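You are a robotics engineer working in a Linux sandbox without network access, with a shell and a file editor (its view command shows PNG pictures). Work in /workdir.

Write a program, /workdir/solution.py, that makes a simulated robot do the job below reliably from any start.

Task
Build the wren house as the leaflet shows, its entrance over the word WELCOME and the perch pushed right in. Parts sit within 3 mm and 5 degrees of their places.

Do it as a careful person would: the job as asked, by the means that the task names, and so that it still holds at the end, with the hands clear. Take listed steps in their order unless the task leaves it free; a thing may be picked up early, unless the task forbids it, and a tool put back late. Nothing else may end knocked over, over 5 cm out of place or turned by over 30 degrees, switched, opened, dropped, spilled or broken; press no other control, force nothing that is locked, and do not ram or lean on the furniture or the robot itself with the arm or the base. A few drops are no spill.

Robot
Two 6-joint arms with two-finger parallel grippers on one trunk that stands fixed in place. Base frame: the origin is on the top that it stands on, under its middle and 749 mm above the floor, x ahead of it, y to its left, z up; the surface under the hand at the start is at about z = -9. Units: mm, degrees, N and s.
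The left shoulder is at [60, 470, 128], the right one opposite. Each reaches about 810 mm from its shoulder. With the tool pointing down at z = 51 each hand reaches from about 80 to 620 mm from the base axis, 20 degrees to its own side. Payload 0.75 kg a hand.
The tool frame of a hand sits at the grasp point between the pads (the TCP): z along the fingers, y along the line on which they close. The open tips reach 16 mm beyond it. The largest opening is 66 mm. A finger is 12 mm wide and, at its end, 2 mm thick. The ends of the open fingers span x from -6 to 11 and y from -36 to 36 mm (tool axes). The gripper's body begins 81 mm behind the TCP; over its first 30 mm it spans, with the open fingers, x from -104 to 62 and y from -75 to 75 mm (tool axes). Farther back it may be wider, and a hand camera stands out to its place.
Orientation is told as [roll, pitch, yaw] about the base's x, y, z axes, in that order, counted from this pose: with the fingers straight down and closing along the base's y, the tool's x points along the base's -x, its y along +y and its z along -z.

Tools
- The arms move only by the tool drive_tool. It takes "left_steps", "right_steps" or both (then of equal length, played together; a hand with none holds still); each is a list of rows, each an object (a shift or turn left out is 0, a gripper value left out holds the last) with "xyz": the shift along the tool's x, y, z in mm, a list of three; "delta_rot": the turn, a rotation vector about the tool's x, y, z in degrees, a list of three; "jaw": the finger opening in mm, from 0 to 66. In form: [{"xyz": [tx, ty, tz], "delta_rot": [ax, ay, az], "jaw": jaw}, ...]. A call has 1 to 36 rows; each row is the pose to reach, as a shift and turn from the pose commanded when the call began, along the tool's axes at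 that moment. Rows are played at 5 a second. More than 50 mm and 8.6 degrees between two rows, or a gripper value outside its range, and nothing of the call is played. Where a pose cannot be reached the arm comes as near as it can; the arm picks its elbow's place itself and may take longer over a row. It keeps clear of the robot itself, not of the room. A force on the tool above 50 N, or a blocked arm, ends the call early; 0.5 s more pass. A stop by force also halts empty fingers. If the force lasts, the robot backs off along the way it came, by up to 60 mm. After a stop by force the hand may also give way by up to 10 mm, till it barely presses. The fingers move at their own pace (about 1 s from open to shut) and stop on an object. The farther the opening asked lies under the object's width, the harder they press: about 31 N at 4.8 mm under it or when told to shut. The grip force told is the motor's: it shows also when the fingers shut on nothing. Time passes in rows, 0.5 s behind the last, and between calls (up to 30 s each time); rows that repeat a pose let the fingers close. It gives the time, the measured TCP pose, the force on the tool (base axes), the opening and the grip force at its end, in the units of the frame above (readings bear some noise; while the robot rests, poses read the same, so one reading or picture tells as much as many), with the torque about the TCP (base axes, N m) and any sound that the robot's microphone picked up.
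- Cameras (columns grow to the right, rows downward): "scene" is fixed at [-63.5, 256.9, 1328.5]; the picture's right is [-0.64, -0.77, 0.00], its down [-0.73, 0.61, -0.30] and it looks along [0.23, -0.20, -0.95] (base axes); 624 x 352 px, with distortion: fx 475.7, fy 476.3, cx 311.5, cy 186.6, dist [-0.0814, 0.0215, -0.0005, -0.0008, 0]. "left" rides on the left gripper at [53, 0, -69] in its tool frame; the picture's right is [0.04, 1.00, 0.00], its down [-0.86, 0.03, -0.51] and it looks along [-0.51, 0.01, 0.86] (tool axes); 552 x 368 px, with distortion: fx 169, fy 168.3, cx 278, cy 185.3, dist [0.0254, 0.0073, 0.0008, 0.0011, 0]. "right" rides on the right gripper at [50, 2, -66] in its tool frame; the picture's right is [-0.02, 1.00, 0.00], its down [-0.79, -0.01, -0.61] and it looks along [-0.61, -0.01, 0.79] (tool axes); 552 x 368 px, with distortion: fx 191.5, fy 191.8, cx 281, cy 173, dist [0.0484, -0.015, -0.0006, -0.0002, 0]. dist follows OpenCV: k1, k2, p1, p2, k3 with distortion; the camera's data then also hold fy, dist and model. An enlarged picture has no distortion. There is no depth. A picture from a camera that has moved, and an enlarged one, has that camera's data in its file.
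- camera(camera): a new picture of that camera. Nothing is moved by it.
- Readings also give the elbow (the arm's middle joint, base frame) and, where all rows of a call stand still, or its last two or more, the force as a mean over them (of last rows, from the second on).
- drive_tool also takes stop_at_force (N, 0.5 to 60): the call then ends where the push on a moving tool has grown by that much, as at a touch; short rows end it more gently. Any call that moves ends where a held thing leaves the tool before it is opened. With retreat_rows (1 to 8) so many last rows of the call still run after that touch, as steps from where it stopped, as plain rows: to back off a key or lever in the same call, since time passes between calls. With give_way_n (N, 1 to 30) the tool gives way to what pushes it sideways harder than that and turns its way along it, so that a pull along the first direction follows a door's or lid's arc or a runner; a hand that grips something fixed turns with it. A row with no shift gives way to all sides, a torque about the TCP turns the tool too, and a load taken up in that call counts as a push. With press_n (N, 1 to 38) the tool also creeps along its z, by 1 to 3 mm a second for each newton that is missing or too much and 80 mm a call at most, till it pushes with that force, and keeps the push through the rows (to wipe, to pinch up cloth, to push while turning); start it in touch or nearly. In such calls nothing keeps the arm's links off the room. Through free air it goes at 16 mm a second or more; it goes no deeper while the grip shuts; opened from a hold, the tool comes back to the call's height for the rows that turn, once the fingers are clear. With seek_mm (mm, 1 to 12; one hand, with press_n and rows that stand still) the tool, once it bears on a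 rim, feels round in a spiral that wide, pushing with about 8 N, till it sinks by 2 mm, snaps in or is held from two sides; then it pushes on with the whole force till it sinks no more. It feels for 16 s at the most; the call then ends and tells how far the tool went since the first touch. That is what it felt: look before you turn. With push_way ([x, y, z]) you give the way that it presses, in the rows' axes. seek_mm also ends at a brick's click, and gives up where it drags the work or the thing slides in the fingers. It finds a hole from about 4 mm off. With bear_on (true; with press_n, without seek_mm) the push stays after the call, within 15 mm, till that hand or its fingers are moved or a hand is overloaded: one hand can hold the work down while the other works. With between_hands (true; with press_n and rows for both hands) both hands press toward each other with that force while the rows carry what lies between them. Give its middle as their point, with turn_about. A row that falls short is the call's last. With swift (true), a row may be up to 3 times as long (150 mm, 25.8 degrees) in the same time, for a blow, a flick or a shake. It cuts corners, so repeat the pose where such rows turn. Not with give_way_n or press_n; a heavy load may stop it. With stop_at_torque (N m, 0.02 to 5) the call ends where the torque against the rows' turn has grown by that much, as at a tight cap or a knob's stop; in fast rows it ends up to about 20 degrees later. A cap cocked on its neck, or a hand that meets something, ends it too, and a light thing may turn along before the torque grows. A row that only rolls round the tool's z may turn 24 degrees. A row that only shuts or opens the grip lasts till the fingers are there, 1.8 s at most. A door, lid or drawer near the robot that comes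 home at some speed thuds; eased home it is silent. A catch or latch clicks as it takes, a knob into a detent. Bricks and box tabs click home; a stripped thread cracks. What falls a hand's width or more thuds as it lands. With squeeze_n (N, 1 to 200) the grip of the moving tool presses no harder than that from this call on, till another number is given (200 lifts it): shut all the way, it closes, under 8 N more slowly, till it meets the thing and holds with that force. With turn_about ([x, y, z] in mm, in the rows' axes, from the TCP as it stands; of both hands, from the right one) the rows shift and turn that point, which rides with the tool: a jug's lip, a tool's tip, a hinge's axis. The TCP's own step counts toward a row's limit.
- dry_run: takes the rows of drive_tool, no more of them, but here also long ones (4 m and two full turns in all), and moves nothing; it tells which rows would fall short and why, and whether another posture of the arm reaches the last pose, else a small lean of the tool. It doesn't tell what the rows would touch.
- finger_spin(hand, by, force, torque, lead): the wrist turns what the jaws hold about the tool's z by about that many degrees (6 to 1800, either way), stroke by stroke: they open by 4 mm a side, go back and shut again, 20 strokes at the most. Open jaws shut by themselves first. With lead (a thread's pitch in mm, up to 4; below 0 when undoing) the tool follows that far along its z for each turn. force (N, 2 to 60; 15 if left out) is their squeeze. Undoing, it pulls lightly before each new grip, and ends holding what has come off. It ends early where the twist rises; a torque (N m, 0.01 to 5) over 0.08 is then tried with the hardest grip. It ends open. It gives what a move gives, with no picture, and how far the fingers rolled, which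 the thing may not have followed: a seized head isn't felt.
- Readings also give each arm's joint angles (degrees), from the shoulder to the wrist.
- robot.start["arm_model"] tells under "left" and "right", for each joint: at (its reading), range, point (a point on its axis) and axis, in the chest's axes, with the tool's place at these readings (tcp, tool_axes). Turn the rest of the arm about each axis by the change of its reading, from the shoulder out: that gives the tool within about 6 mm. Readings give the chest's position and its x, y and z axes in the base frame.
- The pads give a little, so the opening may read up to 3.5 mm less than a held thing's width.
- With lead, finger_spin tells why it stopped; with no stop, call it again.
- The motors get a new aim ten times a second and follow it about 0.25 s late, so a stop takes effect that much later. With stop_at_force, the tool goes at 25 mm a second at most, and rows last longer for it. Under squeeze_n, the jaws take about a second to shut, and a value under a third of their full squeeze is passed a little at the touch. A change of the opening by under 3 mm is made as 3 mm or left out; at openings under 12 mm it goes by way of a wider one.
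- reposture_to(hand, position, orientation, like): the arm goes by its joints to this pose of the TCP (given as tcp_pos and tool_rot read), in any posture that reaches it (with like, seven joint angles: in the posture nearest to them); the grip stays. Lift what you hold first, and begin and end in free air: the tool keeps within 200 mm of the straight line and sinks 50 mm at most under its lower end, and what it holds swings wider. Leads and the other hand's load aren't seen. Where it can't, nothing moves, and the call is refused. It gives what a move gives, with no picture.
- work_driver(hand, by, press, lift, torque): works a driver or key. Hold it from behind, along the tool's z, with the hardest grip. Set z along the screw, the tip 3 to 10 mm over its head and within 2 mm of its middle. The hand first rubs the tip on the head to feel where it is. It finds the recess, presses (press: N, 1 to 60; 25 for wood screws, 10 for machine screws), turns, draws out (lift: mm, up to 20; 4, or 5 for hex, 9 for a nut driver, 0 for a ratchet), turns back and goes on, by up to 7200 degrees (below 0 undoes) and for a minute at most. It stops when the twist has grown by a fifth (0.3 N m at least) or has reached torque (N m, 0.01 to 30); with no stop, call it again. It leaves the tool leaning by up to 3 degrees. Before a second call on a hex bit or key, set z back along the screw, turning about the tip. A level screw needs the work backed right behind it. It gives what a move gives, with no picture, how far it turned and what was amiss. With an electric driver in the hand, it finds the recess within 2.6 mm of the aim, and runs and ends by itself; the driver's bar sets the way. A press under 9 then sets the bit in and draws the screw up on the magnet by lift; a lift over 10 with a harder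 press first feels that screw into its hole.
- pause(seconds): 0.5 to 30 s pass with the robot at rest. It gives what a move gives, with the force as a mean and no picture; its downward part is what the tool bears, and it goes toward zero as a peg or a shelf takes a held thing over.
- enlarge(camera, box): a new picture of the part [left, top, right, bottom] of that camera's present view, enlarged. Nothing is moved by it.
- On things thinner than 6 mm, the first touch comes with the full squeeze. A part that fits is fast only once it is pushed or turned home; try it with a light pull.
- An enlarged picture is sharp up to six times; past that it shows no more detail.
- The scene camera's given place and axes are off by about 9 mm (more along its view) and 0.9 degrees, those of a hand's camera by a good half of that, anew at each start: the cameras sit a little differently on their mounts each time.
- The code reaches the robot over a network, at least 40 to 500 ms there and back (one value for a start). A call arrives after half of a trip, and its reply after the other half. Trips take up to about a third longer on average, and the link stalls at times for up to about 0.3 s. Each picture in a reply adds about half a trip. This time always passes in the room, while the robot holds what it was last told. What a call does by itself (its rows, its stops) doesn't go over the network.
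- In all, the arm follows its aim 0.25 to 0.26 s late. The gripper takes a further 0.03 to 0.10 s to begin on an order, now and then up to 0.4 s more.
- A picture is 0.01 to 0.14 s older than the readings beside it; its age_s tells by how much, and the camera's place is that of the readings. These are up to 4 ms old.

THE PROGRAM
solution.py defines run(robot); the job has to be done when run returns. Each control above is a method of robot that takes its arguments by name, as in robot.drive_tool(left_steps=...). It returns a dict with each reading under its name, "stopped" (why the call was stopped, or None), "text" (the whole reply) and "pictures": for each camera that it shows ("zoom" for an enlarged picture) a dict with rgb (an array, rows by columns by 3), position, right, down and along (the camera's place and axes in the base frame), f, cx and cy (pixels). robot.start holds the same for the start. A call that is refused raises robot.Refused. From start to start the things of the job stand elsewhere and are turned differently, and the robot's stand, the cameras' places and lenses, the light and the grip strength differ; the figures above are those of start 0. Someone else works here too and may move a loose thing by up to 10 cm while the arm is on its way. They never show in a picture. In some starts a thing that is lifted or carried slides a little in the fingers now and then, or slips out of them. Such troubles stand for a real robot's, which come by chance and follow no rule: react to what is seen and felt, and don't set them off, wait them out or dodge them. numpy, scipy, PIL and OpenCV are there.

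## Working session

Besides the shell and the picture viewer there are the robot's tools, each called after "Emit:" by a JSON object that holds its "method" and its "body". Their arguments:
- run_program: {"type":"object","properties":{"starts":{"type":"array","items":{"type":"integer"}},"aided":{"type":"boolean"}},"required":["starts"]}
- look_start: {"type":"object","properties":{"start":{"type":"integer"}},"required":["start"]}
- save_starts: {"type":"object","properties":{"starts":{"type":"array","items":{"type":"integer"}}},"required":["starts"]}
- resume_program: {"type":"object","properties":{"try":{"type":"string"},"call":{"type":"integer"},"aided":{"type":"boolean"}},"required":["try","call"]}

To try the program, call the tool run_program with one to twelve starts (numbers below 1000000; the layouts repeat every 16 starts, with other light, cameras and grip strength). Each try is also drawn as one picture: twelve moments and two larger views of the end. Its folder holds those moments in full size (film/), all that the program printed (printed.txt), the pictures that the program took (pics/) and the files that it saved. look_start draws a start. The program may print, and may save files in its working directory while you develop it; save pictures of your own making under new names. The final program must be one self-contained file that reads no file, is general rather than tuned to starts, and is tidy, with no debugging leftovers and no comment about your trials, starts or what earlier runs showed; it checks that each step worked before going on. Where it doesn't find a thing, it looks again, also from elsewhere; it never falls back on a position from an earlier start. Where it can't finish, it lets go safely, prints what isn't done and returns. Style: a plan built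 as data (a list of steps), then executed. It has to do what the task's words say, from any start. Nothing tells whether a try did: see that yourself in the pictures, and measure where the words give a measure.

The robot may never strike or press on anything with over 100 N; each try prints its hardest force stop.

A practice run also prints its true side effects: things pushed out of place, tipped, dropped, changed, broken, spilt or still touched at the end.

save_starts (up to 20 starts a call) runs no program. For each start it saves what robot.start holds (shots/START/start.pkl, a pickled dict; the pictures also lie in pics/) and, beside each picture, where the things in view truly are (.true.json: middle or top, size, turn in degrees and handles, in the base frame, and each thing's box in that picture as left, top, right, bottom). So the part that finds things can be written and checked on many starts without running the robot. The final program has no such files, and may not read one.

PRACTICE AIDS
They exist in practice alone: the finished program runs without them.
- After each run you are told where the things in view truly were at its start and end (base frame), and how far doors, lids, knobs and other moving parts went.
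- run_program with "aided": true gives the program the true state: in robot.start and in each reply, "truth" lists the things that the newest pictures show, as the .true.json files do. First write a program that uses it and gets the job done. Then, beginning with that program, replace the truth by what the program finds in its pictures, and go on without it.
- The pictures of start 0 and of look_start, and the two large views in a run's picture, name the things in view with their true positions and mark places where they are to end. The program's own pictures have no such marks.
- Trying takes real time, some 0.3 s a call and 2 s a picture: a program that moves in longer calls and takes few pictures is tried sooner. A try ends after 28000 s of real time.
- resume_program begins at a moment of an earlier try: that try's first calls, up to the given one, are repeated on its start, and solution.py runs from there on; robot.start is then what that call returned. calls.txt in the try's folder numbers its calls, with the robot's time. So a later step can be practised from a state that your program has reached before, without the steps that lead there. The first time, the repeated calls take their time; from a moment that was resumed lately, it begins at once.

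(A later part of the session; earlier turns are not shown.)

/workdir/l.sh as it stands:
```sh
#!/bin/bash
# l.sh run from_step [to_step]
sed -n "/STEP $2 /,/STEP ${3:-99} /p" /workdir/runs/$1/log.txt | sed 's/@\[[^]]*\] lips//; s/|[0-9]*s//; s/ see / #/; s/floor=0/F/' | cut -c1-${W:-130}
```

```bash
cd /workdir && wc -l src/*.py && cat build.sh && W=200 ./l.sh 029_start14 7 | tail -30
```

```text
   178 src/a_geom.py
    95 src/b_parts.py
   132 src/c_arm.py
    86 src/d_vision.py
   393 src/e_world.py
   264 src/f_survey.py
   158 src/g_plan.py
   684 src/h_job.py
  1990 total
#!/bin/bash
# usage: build.sh [last_step] [run_dir step]   |  build.sh final
cd /workdir
if [ "$1" = final ]; then cat src/*.py > solution.py; exit; fi
R=None; [ -n "$2" ] && R="('$2',$3)" && grep "STEP $3 \|END" runs/$2/log.txt | head -1
{ cat src/*.py; echo "LAST=${1:-99};RESUME=$R"; cat dev/hook.py; } > solution.py
python3 -c "import ast;ast.parse(open('solution.py').read())"
434 STEP 7 second upper side board real 766 cpu 85
434 grasp left 61.9 jaw 31 tip [ 0.   0.  28.8] z [ 0.  0. -1.] q [ -60.   34.   64.   -3.   82. -147.]
434 grasp left 61.0 jaw 31 tip [ 0.   0.  28.8] z [ 0.  0. -1.] q [-60.  35.  62.  -3.  83.  33.]
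434 TROUBLE no hand can get at the board
434 grasp left 61.9 jaw 31 tip [ 0.   0.  28.8] z [ 0.  0. -1.] q [ -60.   34.   64.   -3.   82. -147.]
434 grasp left 61.0 jaw 31 tip [ 0.   0.  28.8] z [ 0.  0. -1.] q [-60.  35.  62.  -3.  83.  33.]
434 TROUBLE no hand can get at the board
434 grasp left 61.9 jaw 31 tip [ 0.   0.  28.8] z [ 0.  0. -1.] q [ -60.   34.   64.   -3.   82. -147.]
434 grasp left 61.0 jaw 31 tip [ 0.   0.  28.8] z [ 0.  0. -1.] q [-60.  35.  62.  -3.  83.  33.]
434 TROUBLE no hand can get at the board
434 grasp left 61.9 jaw 31 tip [ 0.   0.  28.8] z [ 0.  0. -1.] q [ -60.   34.   64.   -3.   82. -147.]
434 grasp left 61.0 jaw 31 tip [ 0.   0.  28.8] z [ 0.  0. -1.] q [-60.  35.  62.  -3.  83.  33.]
434 TROUBLE no hand can get at the board
434 grasp left 61.9 jaw 31 tip [ 0.   0.  28.8] z [ 0.  0. -1.] q [ -60.   34.   64.   -3.   82. -147.]
434 grasp left 61.0 jaw 31 tip [ 0.   0.  28.8] z [ 0.  0. -1.] q [-60.  35.  62.  -3.  83.  33.]
434 TROUBLE no hand can get at the board
434 grasp left 61.9 jaw 31 tip [ 0.   0.  28.8] z [ 0.  0. -1.] q [ -60.   34.   64.   -3.   82. -147.]
434 grasp left 61.0 jaw 31 tip [ 0.   0.  28.8] z [ 0.  0. -1.] q [-60.  35.  62.  -3.  83.  33.]
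434 TROUBLE no hand can get at the board
434 grasp left 61.9 jaw 31 tip [ 0.   0.  28.8] z [ 0.  0. -1.] q [ -60.   34.   64.   -3.   82. -147.]
434 grasp left 61.0 jaw 31 tip [ 0.   0.  28.8] z [ 0.  0. -1.] q [-60.  35.  62.  -3.  83.  33.]
434 TROUBLE no hand can get at the board
434 FAILED no hand can get at the board
```

```bash
cd /workdir && cat src/h_job.py
```

```text
# ---------------------------------------------------------------- the plan

@dataclass(eq=False)
class Seat:
    """Where a part goes, and how. Lengths are those of the kit at its nominal size."""
    kind: str
    place: np.ndarray                   # its pose when home, in the floor's frame
    hosts: tuple                        # the parts that take it, besides the floor
    lips: list                          # the points of it that go in first
    knobs: list                         # where to press to get each of these home
    way: tuple = ((16, 0), (7.5, 0))    # its stations on the way in: how far before home, and how far aside
    short: float = 0.                   # it is let go this far before home, where the fingers would be in the way
    tilt: float = 0.                    # and it is held turned by this much about its own y till then
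    leeway: float = 0.55                # how exactly it has to be lined up
    sense: int = -1                     # which way along its own z it goes in
    tight: bool = False                 # it takes a firm push, with the other hand behind the house


Step = namedtuple("Step", "title action seat")


def gable_seat(kind, end):
    return Seat(kind, shift(y=MIDDLE + end * HALF_SPAN) @ turn(z=90 + 90 * end), (), [(-30, 0, 0), (30, 0, 0)],
                [(0, 0, 112)] * 2, ((18, 0), (9.5, 0)))


def board_seat(side, height):
    """It comes down between the roof pegs, which centre it, and then goes against the grooves' higher, inner walls."""
    way = tuple((z - height, aside) for z, aside in ((100, 4), (88.7, 4), (88.7, -1.3), (82, -1.6)))
    return Seat("board", shift(54 * side, MIDDLE, height) @ turn(z=-90 * side), GABLES, [(-51, 0, 0), (51, 0, 0)],
                [(-20, 0, 40), (20, 0, 40)], way, 0 if height else 10)


def slat_seat(side, distance):
    upper = distance == UPPER_PEG
    return Seat("slat", shift(y=MIDDLE) @ on_slope(side, distance), GABLES, [(0, -HALF_SPAN, 0), (0, HALF_SPAN, 0)],
                [(0, -38, 9), (0, 38, 9)], short=8 * upper, tilt=-9 * side * upper)


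BEAM_SEAT = Seat("beam", shift(0, MIDDLE, 107) @ turn(z=90), GABLES, [(-56.5, 0, 5), (56.5, 0, 5)],
                 [(-45, 0, 30), (45, 0, 30)], ((15, 0), (7, 0), (1, 0)), leeway=0.4)
POT_SEAT = Seat("pot", shift(0, MIDDLE, 137), ("beam",), [(0, 0, 0)], [(0, 9, 36)])
PERCH_SEAT = Seat("perch", shift(0, MIDDLE - HALF_SPAN - 8, PERCH_HEIGHT) @ turn(x=-90), ("entrance gable",),
                  [(0, 0, TENON)], [(0, 0, -42)], ((19, 0), (11, 0)), leeway=0.5, sense=1, tight=True)

PLAN = [
    Step("find the parts", "survey", None),
    Step("lay the floor within reach of both hands", "lay_floor", None),
    Step("plain gable onto the back pegs", "fit", gable_seat("plain gable", 1)),
    Step("entrance gable onto the pegs over WELCOME", "fit", gable_seat("entrance gable", -1)),
    Step("first lower side board", "fit", board_seat(1, 0)),
    Step("second lower side board", "fit", board_seat(-1, 0)),
    Step("first upper side board", "fit", board_seat(-1, 40)),
    Step("second upper side board", "fit", board_seat(1, 40)),
    Step("ridge beam", "fit", BEAM_SEAT),
    Step("first lower roof slat", "fit", slat_seat(1, LOWER_PEG)),
    Step("second lower roof slat", "fit", slat_seat(-1, LOWER_PEG)),
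    Step("first upper roof slat", "fit", slat_seat(-1, UPPER_PEG)),
    Step("second upper roof slat", "fit", slat_seat(1, UPPER_PEG)),
    Step("chimney pot", "fit", POT_SEAT),
    Step("perch, pushed right in", "fit", PERCH_SEAT),
    Step("look the house over", "inspect", None),
]

# How a part is held: spots for the fingertips with their prices, the axes across and into it, its thickness
# there, the tool's leans (best first), and the turns about its middle that leave it the same.
Hold = namedtuple("Hold", "spots across down thickness leans twins")
LEANS, HALF_TURNS = (0, 10, -10, 20, -20, 30, -30, 40, -40), [rot(), rot(z=180), rot(x=180), rot(y=180)]
ANY_TURN = [rot(z=angle) for angle in range(0, 360, 30)]
GABLE_HOLD = Hold({(0, 0, 96): 0}, (0, 1, 0), (0, 0, -1), 16, LEANS, [rot()])
HOLDS = {"plain gable": GABLE_HOLD, "entrance gable": GABLE_HOLD,
         "board": Hold({(x, 0, 27): abs(x) / 11 for x in (0, 9, -9, 18, -18)}, (0, 1, 0), (0, 0, -1), 10, LEANS, HALF_TURNS),
         "beam": Hold({(0, 0, 15): 0}, (0, 1, 0), (0, 0, -1), 14, LEANS, HALF_TURNS[:2]),
         "slat": Hold({(0, y, z): abs(y) / 15 + z + 1.5 for y in (0, 12, -12) for z in (-1.5, 0.3, 2.8)}, (1, 0, 0), (0, 0, -1), 40,
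                      LEANS, HALF_TURNS),
         "pot": Hold({(0, 0, 16): 0}, (0, 1, 0), (0, 0, -1), 23, LEANS, ANY_TURN),
         "perch": Hold({(0, 1, -26): 0}, (1, 0, 0), (0, 1, 0), 12, (45, -45, 35, -35, 55, -55, 15, -15), ANY_TURN)}
Grasp = namedtuple("Grasp", "cost pilot part twin grip jaw seat_twin")
LEVEL_LEANS = (27, -27, 35, -35, 45, -45)      # for a level push close over the work top


def raised(tool, by):
    """A tool pose shifted as nearly upward as the pads allow."""
    return moved(tool, by * unit(UP - tool[2, 1] * tool[:3, 1]))


def tip_touches(leans):
    """Tool poses that touch the origin from behind with the leading corner of the fingertips."""
    return [turn(y=lean) @ pose(-FINGERTIP + (4.8 * np.sign(lean), 0, 0)) for lean in leans]


# Views of the first survey for the left hand: the spot looked at, the slant of the view and the roll about it.
SURVEY = [((300, 250), (0.3, -0.1), 20), ((420, 260), (0, -0.35), 90), ((430, 260), (-0.25, 0), 165),
          ((290, 260), (-0.3, -0.2), 130), ((430, 260), (0.5, 0), -10), ((370, 260), (0, 0.35), -85),
          ((230, 60), (0.1, -0.3), -20), ((380, 0), (0.45, -0.3), 30), ((370, 0), (0, -0.45), 100)]
SURVEY_BOX = (138, 20, 414, 204)
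HARDEST_PUSH, HOPELESS = 30., 60.


class Builder:
    """Carries out the steps of the plan."""

    def __init__(self, robot):
        self.world = World(robot)
        self.left, self.right = self.pilots = [Pilot(self.world, hand) for hand in self.world.hands]
        self.floor = self.free_ground = self.seat = self.backer = None
        self.fitted, self.lost, self.shunned, self.reckoned = {}, [], [], []

    def other(self, pilot):
        return self.right if pilot is self.left else self.left

    def sized(self, T):
        return pose(T[:3, 3] * self.world.scale(), T[:3, :3])

    def house(self):
        return [part.solid() for part in (self.floor, *self.fitted.values())]

    def twins(self, kind):
        middle = SHAPES[kind].middle * self.world.scale()
        return [pose(middle, R) @ pose(-middle) for R in HOLDS[kind].twins]

    # ---- finding things

    def park(self, pilot):
        pilot.travel(hand_pose((290, 500 * pilot.arm.sign, 230), (0, 0, 0)))

    def tour(self):
        pictures = []
        self.park(self.right)
        for pilot in self.pilots:
            mirror = np.array([1, pilot.arm.sign, 1])
            for spot, slant, roll in SURVEY:
                pilot.travel(pilot.viewpoint(mirror * (*spot, 20), mirror * (*slant, -1), 300, roll * pilot.arm.sign))
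                pictures += [pilot.picture(), pilot.picture(box=SURVEY_BOX)]
            self.park(pilot)
        return pictures

    def survey(self, _):
        world, pictures = self.world, self.tour()
        if not world.parts:
            calibrate(world.belief, pictures[::2])
            for hand in world.hands:
                hand.cast = colour_cast([picture for picture in pictures[::2] if picture.hand is hand])
        take_stock(world, pictures)
        missing = Counter(["floor"] + [step.seat.kind for step in PLAN if step.seat]) - Counter(p.kind for p in world.parts)
        if missing:
            raise Trouble("not found: " + ", ".join(missing))
        self.floor = next(part for part in world.parts if part.kind == "floor")
        world.table = self.floor.pose()[2, 3] - FLOOR_THICKNESS * world.scale()
        chart = Chart(pictures)
        world.fixtures += leaflet(chart, self.floor.pose()[:3, 3], world.table)
        self.free_ground = free_ground(chart, self.floor.solid(), world.table)

    def look(self, pilots, points, doubts):
        """Takes a picture of some points with each pilot and follows the doubted parts in them."""
        return self.world.track([pilot.picture(None if pilot is self.backer else points) for pilot in pilots], doubts)

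    def check(self, pilots, part, doubt=1.):
        """Looks at a part and tells whether it shows."""
        return self.look(pilots, part.solid().outward(part.shape.hull), {part: doubt})[part] > 0.45

    def station(self, pilot, target, directions, distances, avoid=()):
        """Brings a camera to the first of these views that it can take with room to spare."""
        obstacles = pilot.obstacles() + list(avoid)
        for direction, distance in product(directions, distances):
            poses = [pilot.viewpoint(target, direction, distance, roll) for roll in range(0, 360, 20)]
            for T in sorted(poses, key=lambda T: pilot.length(pilot.arm.q, pilot.hand.joints_for(T))):
                q = pilot.hand.joints_for(T)
                if pilot.arm.room(q) > 4 and pilot.clearance(q, obstacles) >= pilot.MARGIN:
                    return pilot.travel(T)
        raise Trouble(f"the {pilot.arm.side} hand finds no place to look from")

    def look_round(self, pilot, spot, slants, distance):
        pictures = []
        for slant in slants:
            with suppress(Trouble):
                self.station(pilot, spot, [(*slant, -1)], (distance, distance + 50))
                pictures += [pilot.picture(), pilot.picture(box=SURVEY_BOX)]
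        return pictures

    def refind(self, part):
        """Looks for a part that isn't where it was believed: first nearby, then everywhere."""
        spot = np.r_[part.solid().middle[:2], 20]
        pilot = self.left if spot[1] > 0 else self.right
        self.stand_down()
        self.park(self.other(pilot))
        pictures = self.look_round(pilot, spot, [(0.35, 0), (0, 0.35), (-0.35, 0), (0, -0.35)], 290)
        for everywhere in (False, True):
            pictures += self.tour() if everywhere else []
            if pictures and find_again(self.world, pictures, part):
                return
        raise Trouble(f"the {part.kind} is lost")

    # ---- taking things

    def grips(self, kind):
        hold = HOLDS[kind]
        for (spot, price), lean, flip in product(hold.spots.items(), hold.leans, (1, -1)):
            across = flip * np.array(hold.across)
            tips = self.sized(pose(spot, np.c_[np.cross(across, hold.down), across, hold.down]))
            yield 0.1 * abs(abs(lean) - hold.leans[0]) + price, tips @ turn(y=lean) @ pose(-FINGERTIP)

    def awkwardness(self, pilot, tools, jaw, obstacles):
        """A price for joints near their limits and for tight places, at these tool poses."""
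        joints = [pilot.hand.joints_for(T) for T in tools]
        room = min(map(pilot.arm.room, joints))
        if room < 0:
            return np.inf
        solids = [pilot.hand.solids(q, jaw) for q in joints]
        fingers = min(least_gap(s[:2], obstacles, 8.) for s in solids)
        body = min(least_gap(s[2:], obstacles, 16.) for s in solids)
        body = min([body] + [s[2].lowest() - self.world.table - RACK_HEIGHT for s in solids])
        strain = 0.25 * max(16 - room, 0) + 0.07 * max(60 - min(q[2] for q in joints), 0)
        return strain + 3 * max(2.5 - fingers, 0) + 0.3 * (8 - fingers) + 0.15 * (16 - body + max(8 - body, 0) ** 2)

    def grasps(self, pilot, parts, seat, direct):
        """Ways for a hand to take one of the parts (if direct, also into the seat), with their prices."""
        def at_seat(grip):
            if not direct:
                return 1 + (RESTS[seat.kind][0] @ grip[:3, 2])[2]
            tools = [self.goal(seat, back) @ grip for back in (seat.short + 1, seat.way[0][0] / 2 + seat.short, seat.way[0][0] + 21)]
            camera_up, _, rise = tools[0][2, :3]
            stance = 10 + 10 * rise + seat.tight * (25 * (rise < -0.9) - 1.5 * camera_up)
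            return self.awkwardness(pilot, tools, thickness + 5, house) + stance

        def at_rest(part, tool, jaw):
            ground = min(part.solid().lowest(), self.world.table + TRAY_HEIGHT)
            scrape = ground + 0.5 - Solid(FINGERS[1], tool).lowest()
            failed = sum(sum(apart(tool, T)) < 12 for T in self.shunned)
            return self.awkwardness(pilot, [raised(tool, up) for up in (0, 25, 60)], jaw, around[part]) + 5 * max(scrape, 0) + 6 * failed

        thickness, twins, best = HOLDS[seat.kind].thickness * self.world.scale(), self.twins(seat.kind), np.inf
        house, around = pilot.obstacles(parts, other_arm=False), {part: pilot.obstacles([part], other_arm=False) for part in parts}
        for cost, grip in sorted(self.grips(seat.kind), key=lambda g: g[0]):
            if cost > best:
                return
            fitting, seat_twin = min(((at_seat(twin @ grip), twin) for twin in twins if (self.goal(seat) @ twin @ grip)[2, 2] < 0),
                                     key=lambda f: f[0])
            for part, twin, spare in product(parts, twins, (20, 12, 7)):
                tool = part.pose() @ twin @ grip
                if abs(tool[2, 1]) < (0.27 if part.kind in ROUND else 0.7) and tool[2, 2] < -0.5 and cost + fitting + 20 / spare < best:
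                    total = cost + fitting + 20 / spare + min(at_rest(part, tool, thickness + spare), HOPELESS)
                    best = min(best, total)
                    yield Grasp(total, pilot, part, twin, grip, thickness + spare, seat_twin)

    def choose(self, seat, direct=True):
        parts = [part for part in self.world.parts if part.kind == seat.kind and part.bearer is None]
        parts = [part for part in parts if least_gap([part.solid()], self.house(), 10.) < 10] or parts
        grasps = [grasp for pilot in self.pilots for grasp in self.grasps(pilot, parts, seat, direct)]
        if not grasps:
            raise Trouble(f"no hand can take the {seat.kind} as it lies")
        return min(grasps, key=lambda grasp: grasp.cost)

    def pick(self, grasp):
        pilot, part = grasp.pilot, grasp.part
        if grasp.cost >= HOPELESS:
            raise Trouble(f"no hand can get at the {part.kind}")
        self.take(pilot, part, grasp.twin @ grasp.grip, grasp.jaw, HOLDS[part.kind].thickness * self.world.scale())
        part.put(pilot.hand, part.local() @ grasp.twin @ inv(grasp.seat_twin), GRIPPED, pose(FINGERTIP))
        pilot.slide(raised(pilot.hand.pose(), 45))
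        return pilot, part

    def take(self, pilot, part, grip, jaw, thickness):
        """Shuts a hand on a part, having seen at each stage that it is still there."""
        if least_gap(pilot.hand.solids(pilot.joints(raised(part.pose() @ grip, 40)), jaw), self.other(pilot).solids(), 50.) < 50:
            self.stand_down()
            self.park(self.other(pilot))
        self.shunned.append(part.pose() @ grip)
        pilot.travel(raised(part.pose() @ grip, 55))
< truncated lines 272-392 >
...turn self.lips(part, seat)[:, 2].max() / self.world.scale()

    def slant(self, part, seat):
        return np.ptp(self.lips(part, seat)[:, 2])

    def watch(self, part, seat, slip=0.3, shove=1., pilots=None):
        """Looks with both hands at a part and its seat."""
        mouth = apply(self.goal(seat, seat.way[1][0] + 4), np.array(seat.lips)[:, None] + box(-25, 25, -25, 25, -20, 20))
        points = np.vstack([part.solid().outward(part.shape.hull), *mouth])
        shown = self.look(pilots or self.pilots, points, {self.floor: shove, part: slip})
        if shown[self.floor] < 0.45 and not self.backer:
            self.lost += [self.floor] * (not self.fitted)
            raise Trouble("the house doesn't show where it should")
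        if shown[part] < 0.4:
            raise Trouble(f"the {part.kind} doesn't show where it should")

    def post_watcher(self, pilot, seat, tools):
        """Brings the other hand to where it sees the seat and is out of the way of the tool at these poses."""
        self.stand_down()
        watcher, side = self.other(pilot), np.sign(seat.place[0, 3] + 0.1)
        directions = [(-side * slant, -watcher.arm.sign, -0.5) for slant in (0.25, 0, -0.25)]
        if seat.tight:
            directions = [(x, y, z) for z in (-0.8, -1.3, -2) for y in (0.4, 0.2, 0) for x in (1, -1)] + directions
        self.station(watcher, apply(self.goal(seat, seat.way[1][0] + 4), np.mean(seat.lips, 0)), directions @ self.floor.pose()[:3, :3].T,
                     (230, 270, 320), [solid for T in tools for solid in pilot.hand.solids(pilot.joints(T), 40)])

    def poke(self, pilots, T, touches, jaw, but):
        """The hand and tool pose that best touch T's origin in one of these ways, coming along its z."""
        def cost(option):
            pilot, tool = option
            tools = [moved(tool, -T[:3, 2] * back) for back in (0, 25)]
            return self.awkwardness(pilot, tools, jaw, obstacles) - 10 * tool[:3, 2] @ T[:3, 2] + 3 * tool[2, 2]

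        obstacles = pilots[0].obstacles(but, other_arm=False)
        best = min(((pilot, T @ turn(z=roll) @ touch) for pilot in pilots for roll in range(0, 360, 30) for touch in touches), key=cost)
        if cost(best) > 20:
            raise Trouble("there is no room for the fingers")
        return best

    def back_up(self, backer):
        """Sets a hand's fingertips against the back of the house, opposite the perch."""
        wall = self.floor.pose() @ self.sized(shift(0, MIDDLE + HALF_SPAN + 8, PERCH_HEIGHT) @ turn(x=90))
        _, tool = self.poke([backer], wall @ shift(z=-3), tip_touches(LEVEL_LEANS), 50, [])
        self.stand_down()
        backer.travel(moved(tool, -wall[:3, 2] * 30))
        backer.arm.grip(50)
        backer.slide(tool, 4)
        self.backer = backer

    def stand_down(self):
        backer, self.backer = self.backer, None
        if backer:
            backer.slide(moved(backer.hand.pose(), self.floor.pose()[:3, 1] * 35))

    def enter(self, pilot, part, seat, offset):
        """Lines a part up, with an offset, and takes it through its stations; tells whether it went."""
        def tool(back, aside):
            return self.goal(seat, back, aside) @ pose(offset) @ inv(part.local())

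        axes, lip = self.goal(seat)[:3, :3], apply(part.local(), np.mean(seat.lips, 0) * self.world.scale())
        for _ in range(4):
            before = pilot.arm.aim
            pilot.approach(tool(*seat.way[0]), lip, -seat.sense * axes[:, 2], seat.leeway, axes[:, 1])
            if pilot.arm.aim is before:
                break
            self.watch(part, seat, 0.15)
        for (_, was), (back, aside) in zip(seat.way, seat.way[1:]):
            if aside != was:
                pilot.slide(tool(back, aside), 3)
            pilot.advance(tool(back + (aside != was), aside), lip, seat.sense * axes[:, 2])
            self.watch(part, seat, 0.5, 2.)
            lips = self.lips(part, seat)
            if seat.tight and abs(lips[:, :2]).max() < 1.5:
                self.pinch(pilot, part, seat)
            elif self.to_go(part, seat) > back + 2.5 and self.slant(part, seat) < 2.5 and abs(lips[:, :2]).max() < 1.5:
                pilot.press(tool(max(self.to_go(part, seat) - 5, seat.short - 1), aside), axes, 1)
                self.watch(part, seat, 0.5, 2.)
            if self.to_go(part, seat) > back + 2.5 or self.slant(part, seat) > 3.5:
                return False
        return True

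    def pinch(self, pilot, part, seat):
        """Both hands press toward each other, harder whenever the part stands still, till it is home or the fingers slip."""
        def tip():
            return apply(arm.fk(arm.q), FINGERTIP)

        arm, backer, axis = pilot.arm, self.backer.arm, seat.sense * self.goal(seat)[:3, 2]
        line, stand, knob = arm.fk(arm.q), backer.q, np.array(seat.knobs[0]) * self.world.scale()
        way = np.clip(np.linalg.solve(arm.jacobian(arm.q, tip()), np.r_[axis, 0, 0, 0]) / 0.03, -1, 1)
        force, most, reach = 4., HARDEST_PUSH, tip() @ axis + self.to_go(part, seat)
        arm.trim = backer.trim = 0.
        for _ in range(30):
            before, stray = self.to_go(part, seat), tip() - apply(line, FINGERTIP)
            line, on_rim = moved(line, axis * (axis @ stray)), before > TENON - 0.7 and force > 12
            if force > most or on_rim or tip() @ axis + before > reach + 14 or np.linalg.norm(np.cross(stray, axis)) > 7:
                break
            backer.lean(stand, -force * axis)
            arm.lean(arm.ik(line), force * axis, way)
            self.watch(part, seat, 1., 1., [pilot])
            if not pilot.load():
                off = apply(self.goal(seat, self.to_go(part, seat)), knob) - apply(part.pose(), knob)
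                line = moved(line, tip() + off - apply(line, FINGERTIP))
            if self.to_go(part, seat) < 0.7:
                most = min(most, force + 2.5)
            force += 2.5 * (before - self.to_go(part, seat) < 1)
        for share in (0.35, 0.5, 1.):
            arm.relax(share)
            backer.relax(share)

    def draw_out(self, pilot, part, seat):
        lips = self.lips(part, seat)
        if abs(lips[:, :2]).max() < 25:
            way = max(seat.way[0][0] + 8 - lips[:, 2].min(), 0)
            pilot.slide(moved(pilot.hand.pose(), -seat.sense * self.goal(seat)[:3, 2] * way))

    def insert(self, pilot, part, seat):
        """Takes a held part into its seat."""
        first, aside = seat.way[0]
        self.post_watcher(pilot, seat, [self.goal(seat, back) @ inv(part.local()) for back in (0, first + 21)])
        pilot.travel(self.goal(seat, first + 18, aside) @ inv(part.local()), 30)
        self.watch(part, seat, 1.)
        offset = np.zeros(3)
        for tries in range(8):
            pilot.slide(self.goal(seat, first + 6, aside) @ inv(part.local()), 6)
            self.watch(part, seat, 0.3, 1. + bool(tries))
            if seat.tight:
                self.back_up(self.other(pilot))
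                self.watch(part, seat, 0.1, 2.)
            if self.enter(pilot, part, seat, offset):
                break
            sunk = -self.lips(part, seat)[:, 2] @ (seat.lips - np.mean(seat.lips, 0))
            offset = 0.15 * tries * rot(z=137.5 * tries)[1] + (seat.kind == "board") * np.clip(sunk / 200, -0.6, 0.6)
            self.draw_out(pilot, part, seat)
        else:
            raise Trouble(f"the {part.kind} won't go in")
        for effort in range(3):
            if seat.tight or self.to_go(part, seat) < seat.short * 1.3 + 1.2 or self.slant(part, seat) > 10:
                break
            pilot.press(self.goal(seat, seat.short - 1 if seat.short else -1 - 2 * effort) @ inv(part.local()), self.goal(seat)[:3, :3], effort)
            self.watch(part, seat, 0.5, 2.)

    def settle(self, part, seat, back):
        """Believes a part in its seat, about so far before home."""
        part.put(self.floor, inv(self.floor.pose()) @ self.goal(seat, back), SEATED + back * np.array([0, 0, 1.3, 0.4, 0.4, 0]),
                 self.sized(seat.place))

    def let_go(self, pilot, part, seat):
        pilot.arm.relax()
        pilot.arm.grip(pilot.arm.width + 7)
        self.settle(part, seat, max(self.to_go(part, seat), 0) / (1 if seat.tight else 3))
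        self.fitted[seat] = part
        pilot.slide(moved(pilot.hand.pose(), -seat.sense * self.goal(seat)[:3, 2] * 40))

    def tamp(self, part, seat, effort):
        """Presses with shut fingers on the end of a part that isn't home."""
        knob = self.sized(pose(seat.knobs[self.lips(part, seat)[:, 2].argmax()], rot(x=90 - 90 * seat.sense)))
        pilots = [pilot for pilot in self.pilots if pilot is not self.backer]
        pilot, tool = self.poke(pilots, self.goal(seat) @ knob, tip_touches(LEVEL_LEANS[1::2] if seat.tight else LEANS[:5]), 0, [part])
        back = -seat.sense * self.goal(seat)[:3, 2]
        start = moved(tool, back * (self.to_go(part, seat) + 30))
        if seat.tight:
            self.back_up(self.other(pilot))
        else:
            self.post_watcher(pilot, seat, [tool, start])
        pilot.travel(start)
        pilot.arm.grip(0)
        pilot.slide(moved(tool, back * (self.to_go(part, seat) + 2 + 8 * seat.tight)), 6)
        if seat.tight:
            touch = inv(self.goal(seat) @ knob) @ tool
            for gap in (5, 3):
                self.watch(part, seat, 0.3, 2.)
                T = pose(apply(part.pose(), knob[:3, 3]), (self.goal(seat) @ knob)[:3, :3]) @ touch
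                pilot.approach(moved(T, back * gap), FINGERTIP, back, 0.8)
            pilot.advance(moved(T, -back * 2), FINGERTIP, -back)
            self.pinch(pilot, part, seat)
        else:
            pilot.press(moved(tool, -back * (1 + 2 * effort)), self.goal(seat)[:3, :3], effort)
        pilot.slide(start)
        pilot.arm.grip(10 if seat.tight else 40)

    def drive_home(self, seat):
        """Sees to it that a part that has been let go sits right down; one that won't counts as loose again."""
        part = self.fitted[seat]
        for effort in range(3):
            if self.to_go(part, seat) < (0.7 if seat.tight else 1.3) or abs(self.lips(part, seat)[:, :2]).max() > 4:
                break
            self.tamp(part, seat, effort)
            self.settle(part, seat, self.to_go(part, seat) / 2)
            self.watch(part, seat, 0.3, 4.)
        if self.to_go(part, seat) > 2 or abs(self.lips(part, seat)[:, :2]).max() > 4:
            raise Trouble(f"the {part.kind} won't go home")

    def fit(self, seat):
        self.seat = seat
        if seat not in self.fitted:
            grasp = self.choose(seat)
            interim = self.choose(seat, False) if grasp.cost > 18 else grasp
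            if interim.cost < grasp.cost - 13:
                self.set_down(*self.pick(interim), [grasp.seat_twin @ grasp.grip])
                grasp = self.choose(seat)
            pilot, part = self.pick(grasp)
            self.insert(pilot, part, seat)
            self.let_go(pilot, part, seat)
            self.watch(part, seat, 0.3, 2.)
        self.drive_home(seat)
        self.seat = None

    def look_over(self, doubts, slant):
        """Looks at the house with both hands, from across its corners."""
        self.stand_down()
        for pilot in self.pilots:
            directions = [(slant * k, -pilot.arm.sign, z) for z in (-0.6, -1.2) for k in (1, 0.7, 0.4, 0)] @ self.floor.pose()[:3, :3].T
            self.station(pilot, apply(self.floor.pose(), (0, MIDDLE, 70)), directions, (270, 320))
        return self.look(self.pilots, apply(self.floor.pose(), box(-85, 85, -100, 100, -10, 165)), doubts)

    def inspect(self, _):
        for slant in (0.7, -0.7):
            self.look_over({self.floor: 3}, slant)
        for seat, part in self.fitted.items():
            if self.to_go(part, seat) > 2 and part.kind not in WALLS:
                self.drive_home(seat)
            middle = pose(part.shape.middle)
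            mm, degrees = apart(part.pose() @ middle, self.floor.pose() @ self.sized(seat.place) @ middle)
            if mm > 3 or degrees > 5:
                raise Trouble(f"the {part.kind} sits {mm:.1f} mm and {degrees:.1f} degrees off")

    # ---- when something has gone wrong

    def reckon(self, part, seat):
        """Finds out what has become of a part that was let go, or fell, near its seat."""
        self.settle(part, seat, 4)
        shows = self.look_over({self.floor: 3, part: 1}, -0.7 * np.sign(seat.place[0, 3] + 0.1))[part] > 0.55
        stuck = seat in self.reckoned and self.to_go(part, seat) > 2 and not seat.tight
        self.reckoned.append(seat)
        if not shows or stuck or abs(self.lips(part, seat)[:, :2]).max() > 2.5:
            del self.fitted[seat]
            part.put(None, part.pose(), GRIPPED, pose(part.solid().middle))
            self.lost += [] if shows else [part]

    def recover(self):
        """Frees the hands, and finds again what has left the fingers or its place."""
        seat, doubtful = self.seat, self.fitted.get(self.seat)
        for pilot in self.pilots:
            for part in pilot.load():
                pilot.arm.grip(0)
                if pilot.arm.width > 2.5:
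                    if seat:
                        self.draw_out(pilot, part, seat)
                    self.set_down(pilot, part)
                    continue
                if seat and abs(self.lips(part, seat)[:, :2]).max() < 25:
                    self.settle(part, seat, 4)
                    doubtful = self.fitted[seat] = part
                else:
                    part.put(None, moved(part.pose(), UP * (self.world.table - part.solid().lowest())), RESTING)
                    self.lost.append(part)
                pilot.slide(raised(pilot.hand.pose(), 40))
                pilot.arm.grip(40)
        if doubtful:
            self.reckon(doubtful, seat)
        while self.lost:
            self.refind(self.lost[-1])
            self.lost.pop()

    def carry_out(self, step):
        """Does a step, trying again after trouble; tells what stood in the way if it can't be done."""
        for _ in range(7):
            try:
                self.recover()
                return getattr(self, step.action)(step.seat)
            except (Trouble, self.world.robot.Refused) as trouble:
                obstacle = str(trouble)
        return obstacle

    def withdraw(self):
        for pilot in self.pilots:
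            for part in pilot.load():
                with suppress(Trouble, self.world.robot.Refused):
                    self.set_down(pilot, part)
        for pilot in self.pilots:
            with suppress(Trouble, self.world.robot.Refused):
                self.stand_down()
                self.park(pilot)


def run(robot):
    builder = Builder(robot)
    for done, step in enumerate(PLAN):
        obstacle = builder.carry_out(step)
        if obstacle:
            print(f"Stopped: {obstacle}. Not done: " + "; ".join(step.title for step in PLAN[done:]))
            break
    builder.withdraw()
```

```bash
cd /workdir && sed -n 270,395p src/h_job.py
```

```text
        self.shunned.append(part.pose() @ grip)
        pilot.travel(raised(part.pose() @ grip, 55))
        pilot.arm.grip(max(jaw, 40))
        for up, doubt in ((55, 4), (27, 1), (0, 1)):
            before = part.pose()
            if not self.check([pilot], part, doubt):
                self.lost.append(part)
            if self.lost or sum(apart(before, part.pose())) > 4 + up / 5:
                pilot.slide(raised(pilot.hand.pose(), 60 - up))
                raise Trouble(f"the {part.kind} had been moved")
            if up == 55:
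                pilot.arm.grip(jaw)
                pilot.slide(raised(part.pose() @ grip, 27))
            elif up:
                tool = part.pose() @ grip
                back = unit(delta(tool, raised(tool, 1))[:3])
                pilot.approach(raised(tool, up), FINGERTIP, back, 0.3 + (jaw - thickness) / 25)
                pilot.advance(tool, FINGERTIP, -back, 3)
        pilot.arm.relax()
        pilot.arm.grip(0)
        if not -4 < pilot.arm.width - thickness < 2.5:
            self.lost.append(part)
            pilot.arm.grip(jaw)
            pilot.slide(raised(pilot.hand.pose(), 60))
            raise Trouble(f"the fingers missed the {part.kind}")
        self.shunned.pop()
        held = inv(pilot.hand.pose()) @ part.pose()
        error = delta(pose(FINGERTIP), held @ grip @ pose(FINGERTIP)) * (1, 0, 1, 0, 1, 0)
        part.put(pilot.hand, nudge(pose(FINGERTIP), error) @ pose(-FINGERTIP) @ inv(grip), GRIPPED, pose(FINGERTIP))
        for neighbour in self.world.parts:
            if neighbour.bearer is None:
                neighbour.loosen(2 * NUDGED)

    # ---- setting things down

    def elbow_room(self, part, T):
        """How far a part that lay at T would be from the racks and whatever else was on the work top at first."""
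        cells = ((apply(T, part.shape.skin * self.world.scale()) - PLAN_CORNER)[:, :2] / Chart.STEP).astype(int)
        return self.free_ground[tuple(np.clip(cells, 0, np.array(self.free_ground.shape) - 1).T)].min()

    def lower(self, pilot, part, site):
        """Carries a part to a pose on the work top and lets go of it there."""
        pilot.travel(moved(site @ inv(part.local()), UP * 35), 20)
        self.check(self.pilots, part)
        pilot.slide(site @ inv(part.local()), 6)
        pilot.advance(moved(site @ inv(part.local()), -UP), FINGERTIP, -UP)
        pilot.arm.relax()
        pilot.arm.grip(pilot.arm.width + 18)
        part.put(None, site, RESTING)
        pilot.slide(raised(pilot.hand.pose(), 60))
        if not self.check(self.pilots, part):
            self.lost.append(part)
            raise Trouble(f"the {part.kind} didn't stay where it was put")

    def set_down(self, pilot, part, grips=()):
        """Puts a held part on the nearest free spot of the work top at which it can be taken with the grips."""
        obstacles, sites = pilot.obstacles(other_arm=False), []
        for x, y, angle in product(range(130, 480, 30), range(-390, 391, 30), range(0, 360, 30)):
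            solid = Solid(part.shape, pose((x, y, 0), rot(z=angle) @ RESTS[part.kind][0]), self.world.scale())
            site = moved(solid.T, UP * (self.world.table - solid.lowest()))
            if self.elbow_room(part, site) > 6:
                sites.append(site)
        for site in sorted(sites, key=lambda T: pilot.length(pilot.arm.q, pilot.hand.joints_for(T @ inv(part.local())))):
            tools = [raised(site @ grip, up) for grip in (inv(part.local()), *grips) for up in (0, 50)]
            if (least_gap([Solid(part.shape, site, self.world.scale())], obstacles, 25.) >= 25
                    and self.awkwardness(pilot, tools, pilot.arm.width + 18, obstacles) < 2):
                self.stand_down()
                self.park(self.other(pilot))
                return self.lower(pilot, part, site)
        raise Trouble(f"there is no room to put the {part.kind} down")

    def floor_site(self):
        def cost(T):
            return 0.15 * abs(T[0, 3] - 255) + 0.1 * abs(T[1, 3]) + 0.2 * abs(heading(T)) - min(self.elbow_room(self.floor, T), 20)

        z = self.world.table + FLOOR_THICKNESS * self.world.scale()
        return min((pose((x, y, z), rot(z=angle)) for x in range(225, 340, 10) for y in range(-90, 91, 5)
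                    for angle in range(-9, 10, 3)), key=cost)

    def peg_grasps(self, site):
        for pilot, (x, y), flip in product(self.pilots, FLOOR_PEGS, (1, -1)):
            across = flip * unit((x, y, 0))
            grip = self.sized(pose((x, y, 1.5), np.c_[np.cross(across, -UP), across, -UP])) @ pose(-FINGERTIP)
            tools = [moved(T @ grip, UP * up) for T in (self.floor.pose(), site) for up in (0, 60)]
            cost = self.awkwardness(pilot, tools, 24, pilot.obstacles([self.floor], other_arm=False)) + 0.2 * np.hypot(x, y)
            cost += pilot.length(pilot.hand.joints_for(tools[0]), pilot.hand.joints_for(tools[2])) / 200
            yield Grasp(cost, pilot, self.floor, pose(), grip, 24, pose())

    def lay_floor(self, _):
        floor, site = self.floor, self.floor_site()
        for _ in range(3):
            if (np.array(apart(floor.pose(), site)) < (12, 6)).all() and floor.pose()[2, 2] > 0.9997:
                return
            grasp = min(self.peg_grasps(site), key=lambda grasp: grasp.cost)
            pilot, watcher = grasp.pilot, self.other(grasp.pilot)
            self.station(watcher, site[:3, 3], [(0, -watcher.arm.sign, -0.8)], (330, 380))
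            self.take(pilot, floor, grasp.grip, grasp.jaw, 2 * PEG_RADIUS)
            pilot.slide(moved(pilot.hand.pose(), UP * 40))
            self.check(self.pilots, floor)
            self.lower(pilot, floor, site)
        raise Trouble("the floor didn't come to lie where it should")

    # ---- fitting parts

    def goal(self, seat, back=0., aside=0.):
        """A part's pose so far before home; it follows the play of the parts that take it."""
        T = self.floor.pose() @ self.sized(seat.place @ shift(z=-seat.sense * back))
        hosts = [(part.pose(), self.floor.pose() @ self.sized(s.place)) for s, part in self.fitted.items() if s.kind in seat.hosts]
        if hosts:
            lips = apply(T, np.array(seat.lips) * self.world.scale())
            nearest = [min(hosts, key=lambda host: np.linalg.norm(host[0][:3, 3] - lip)) for lip in lips]
            there = np.array([apply(seen @ inv(meant), lip) for (seen, meant), lip in zip(nearest, lips)])
            spin = np.degrees(np.cross(unit(lips[-1] - lips[0]), unit(there[-1] - there[0])))
            T = nudge(T, np.r_[(there - lips).mean(0), spin])
        return T @ shift(y=aside) @ turn(y=seat.tilt * (back > 5))

    def lips(self, part, seat):
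        """Where the points that go in first are against home, in the seat's axes; z counts backward."""
        points = np.array(seat.lips) * self.world.scale()
        return (apply(inv(self.goal(seat)) @ part.pose(), points) - points) * (1, 1, -seat.sense)

    def to_go(self, part, seat):
        return self.lips(part, seat)[:, 2].max() / self.world.scale()

    def slant(self, part, seat):
        return np.ptp(self.lips(part, seat)[:, 2])
```

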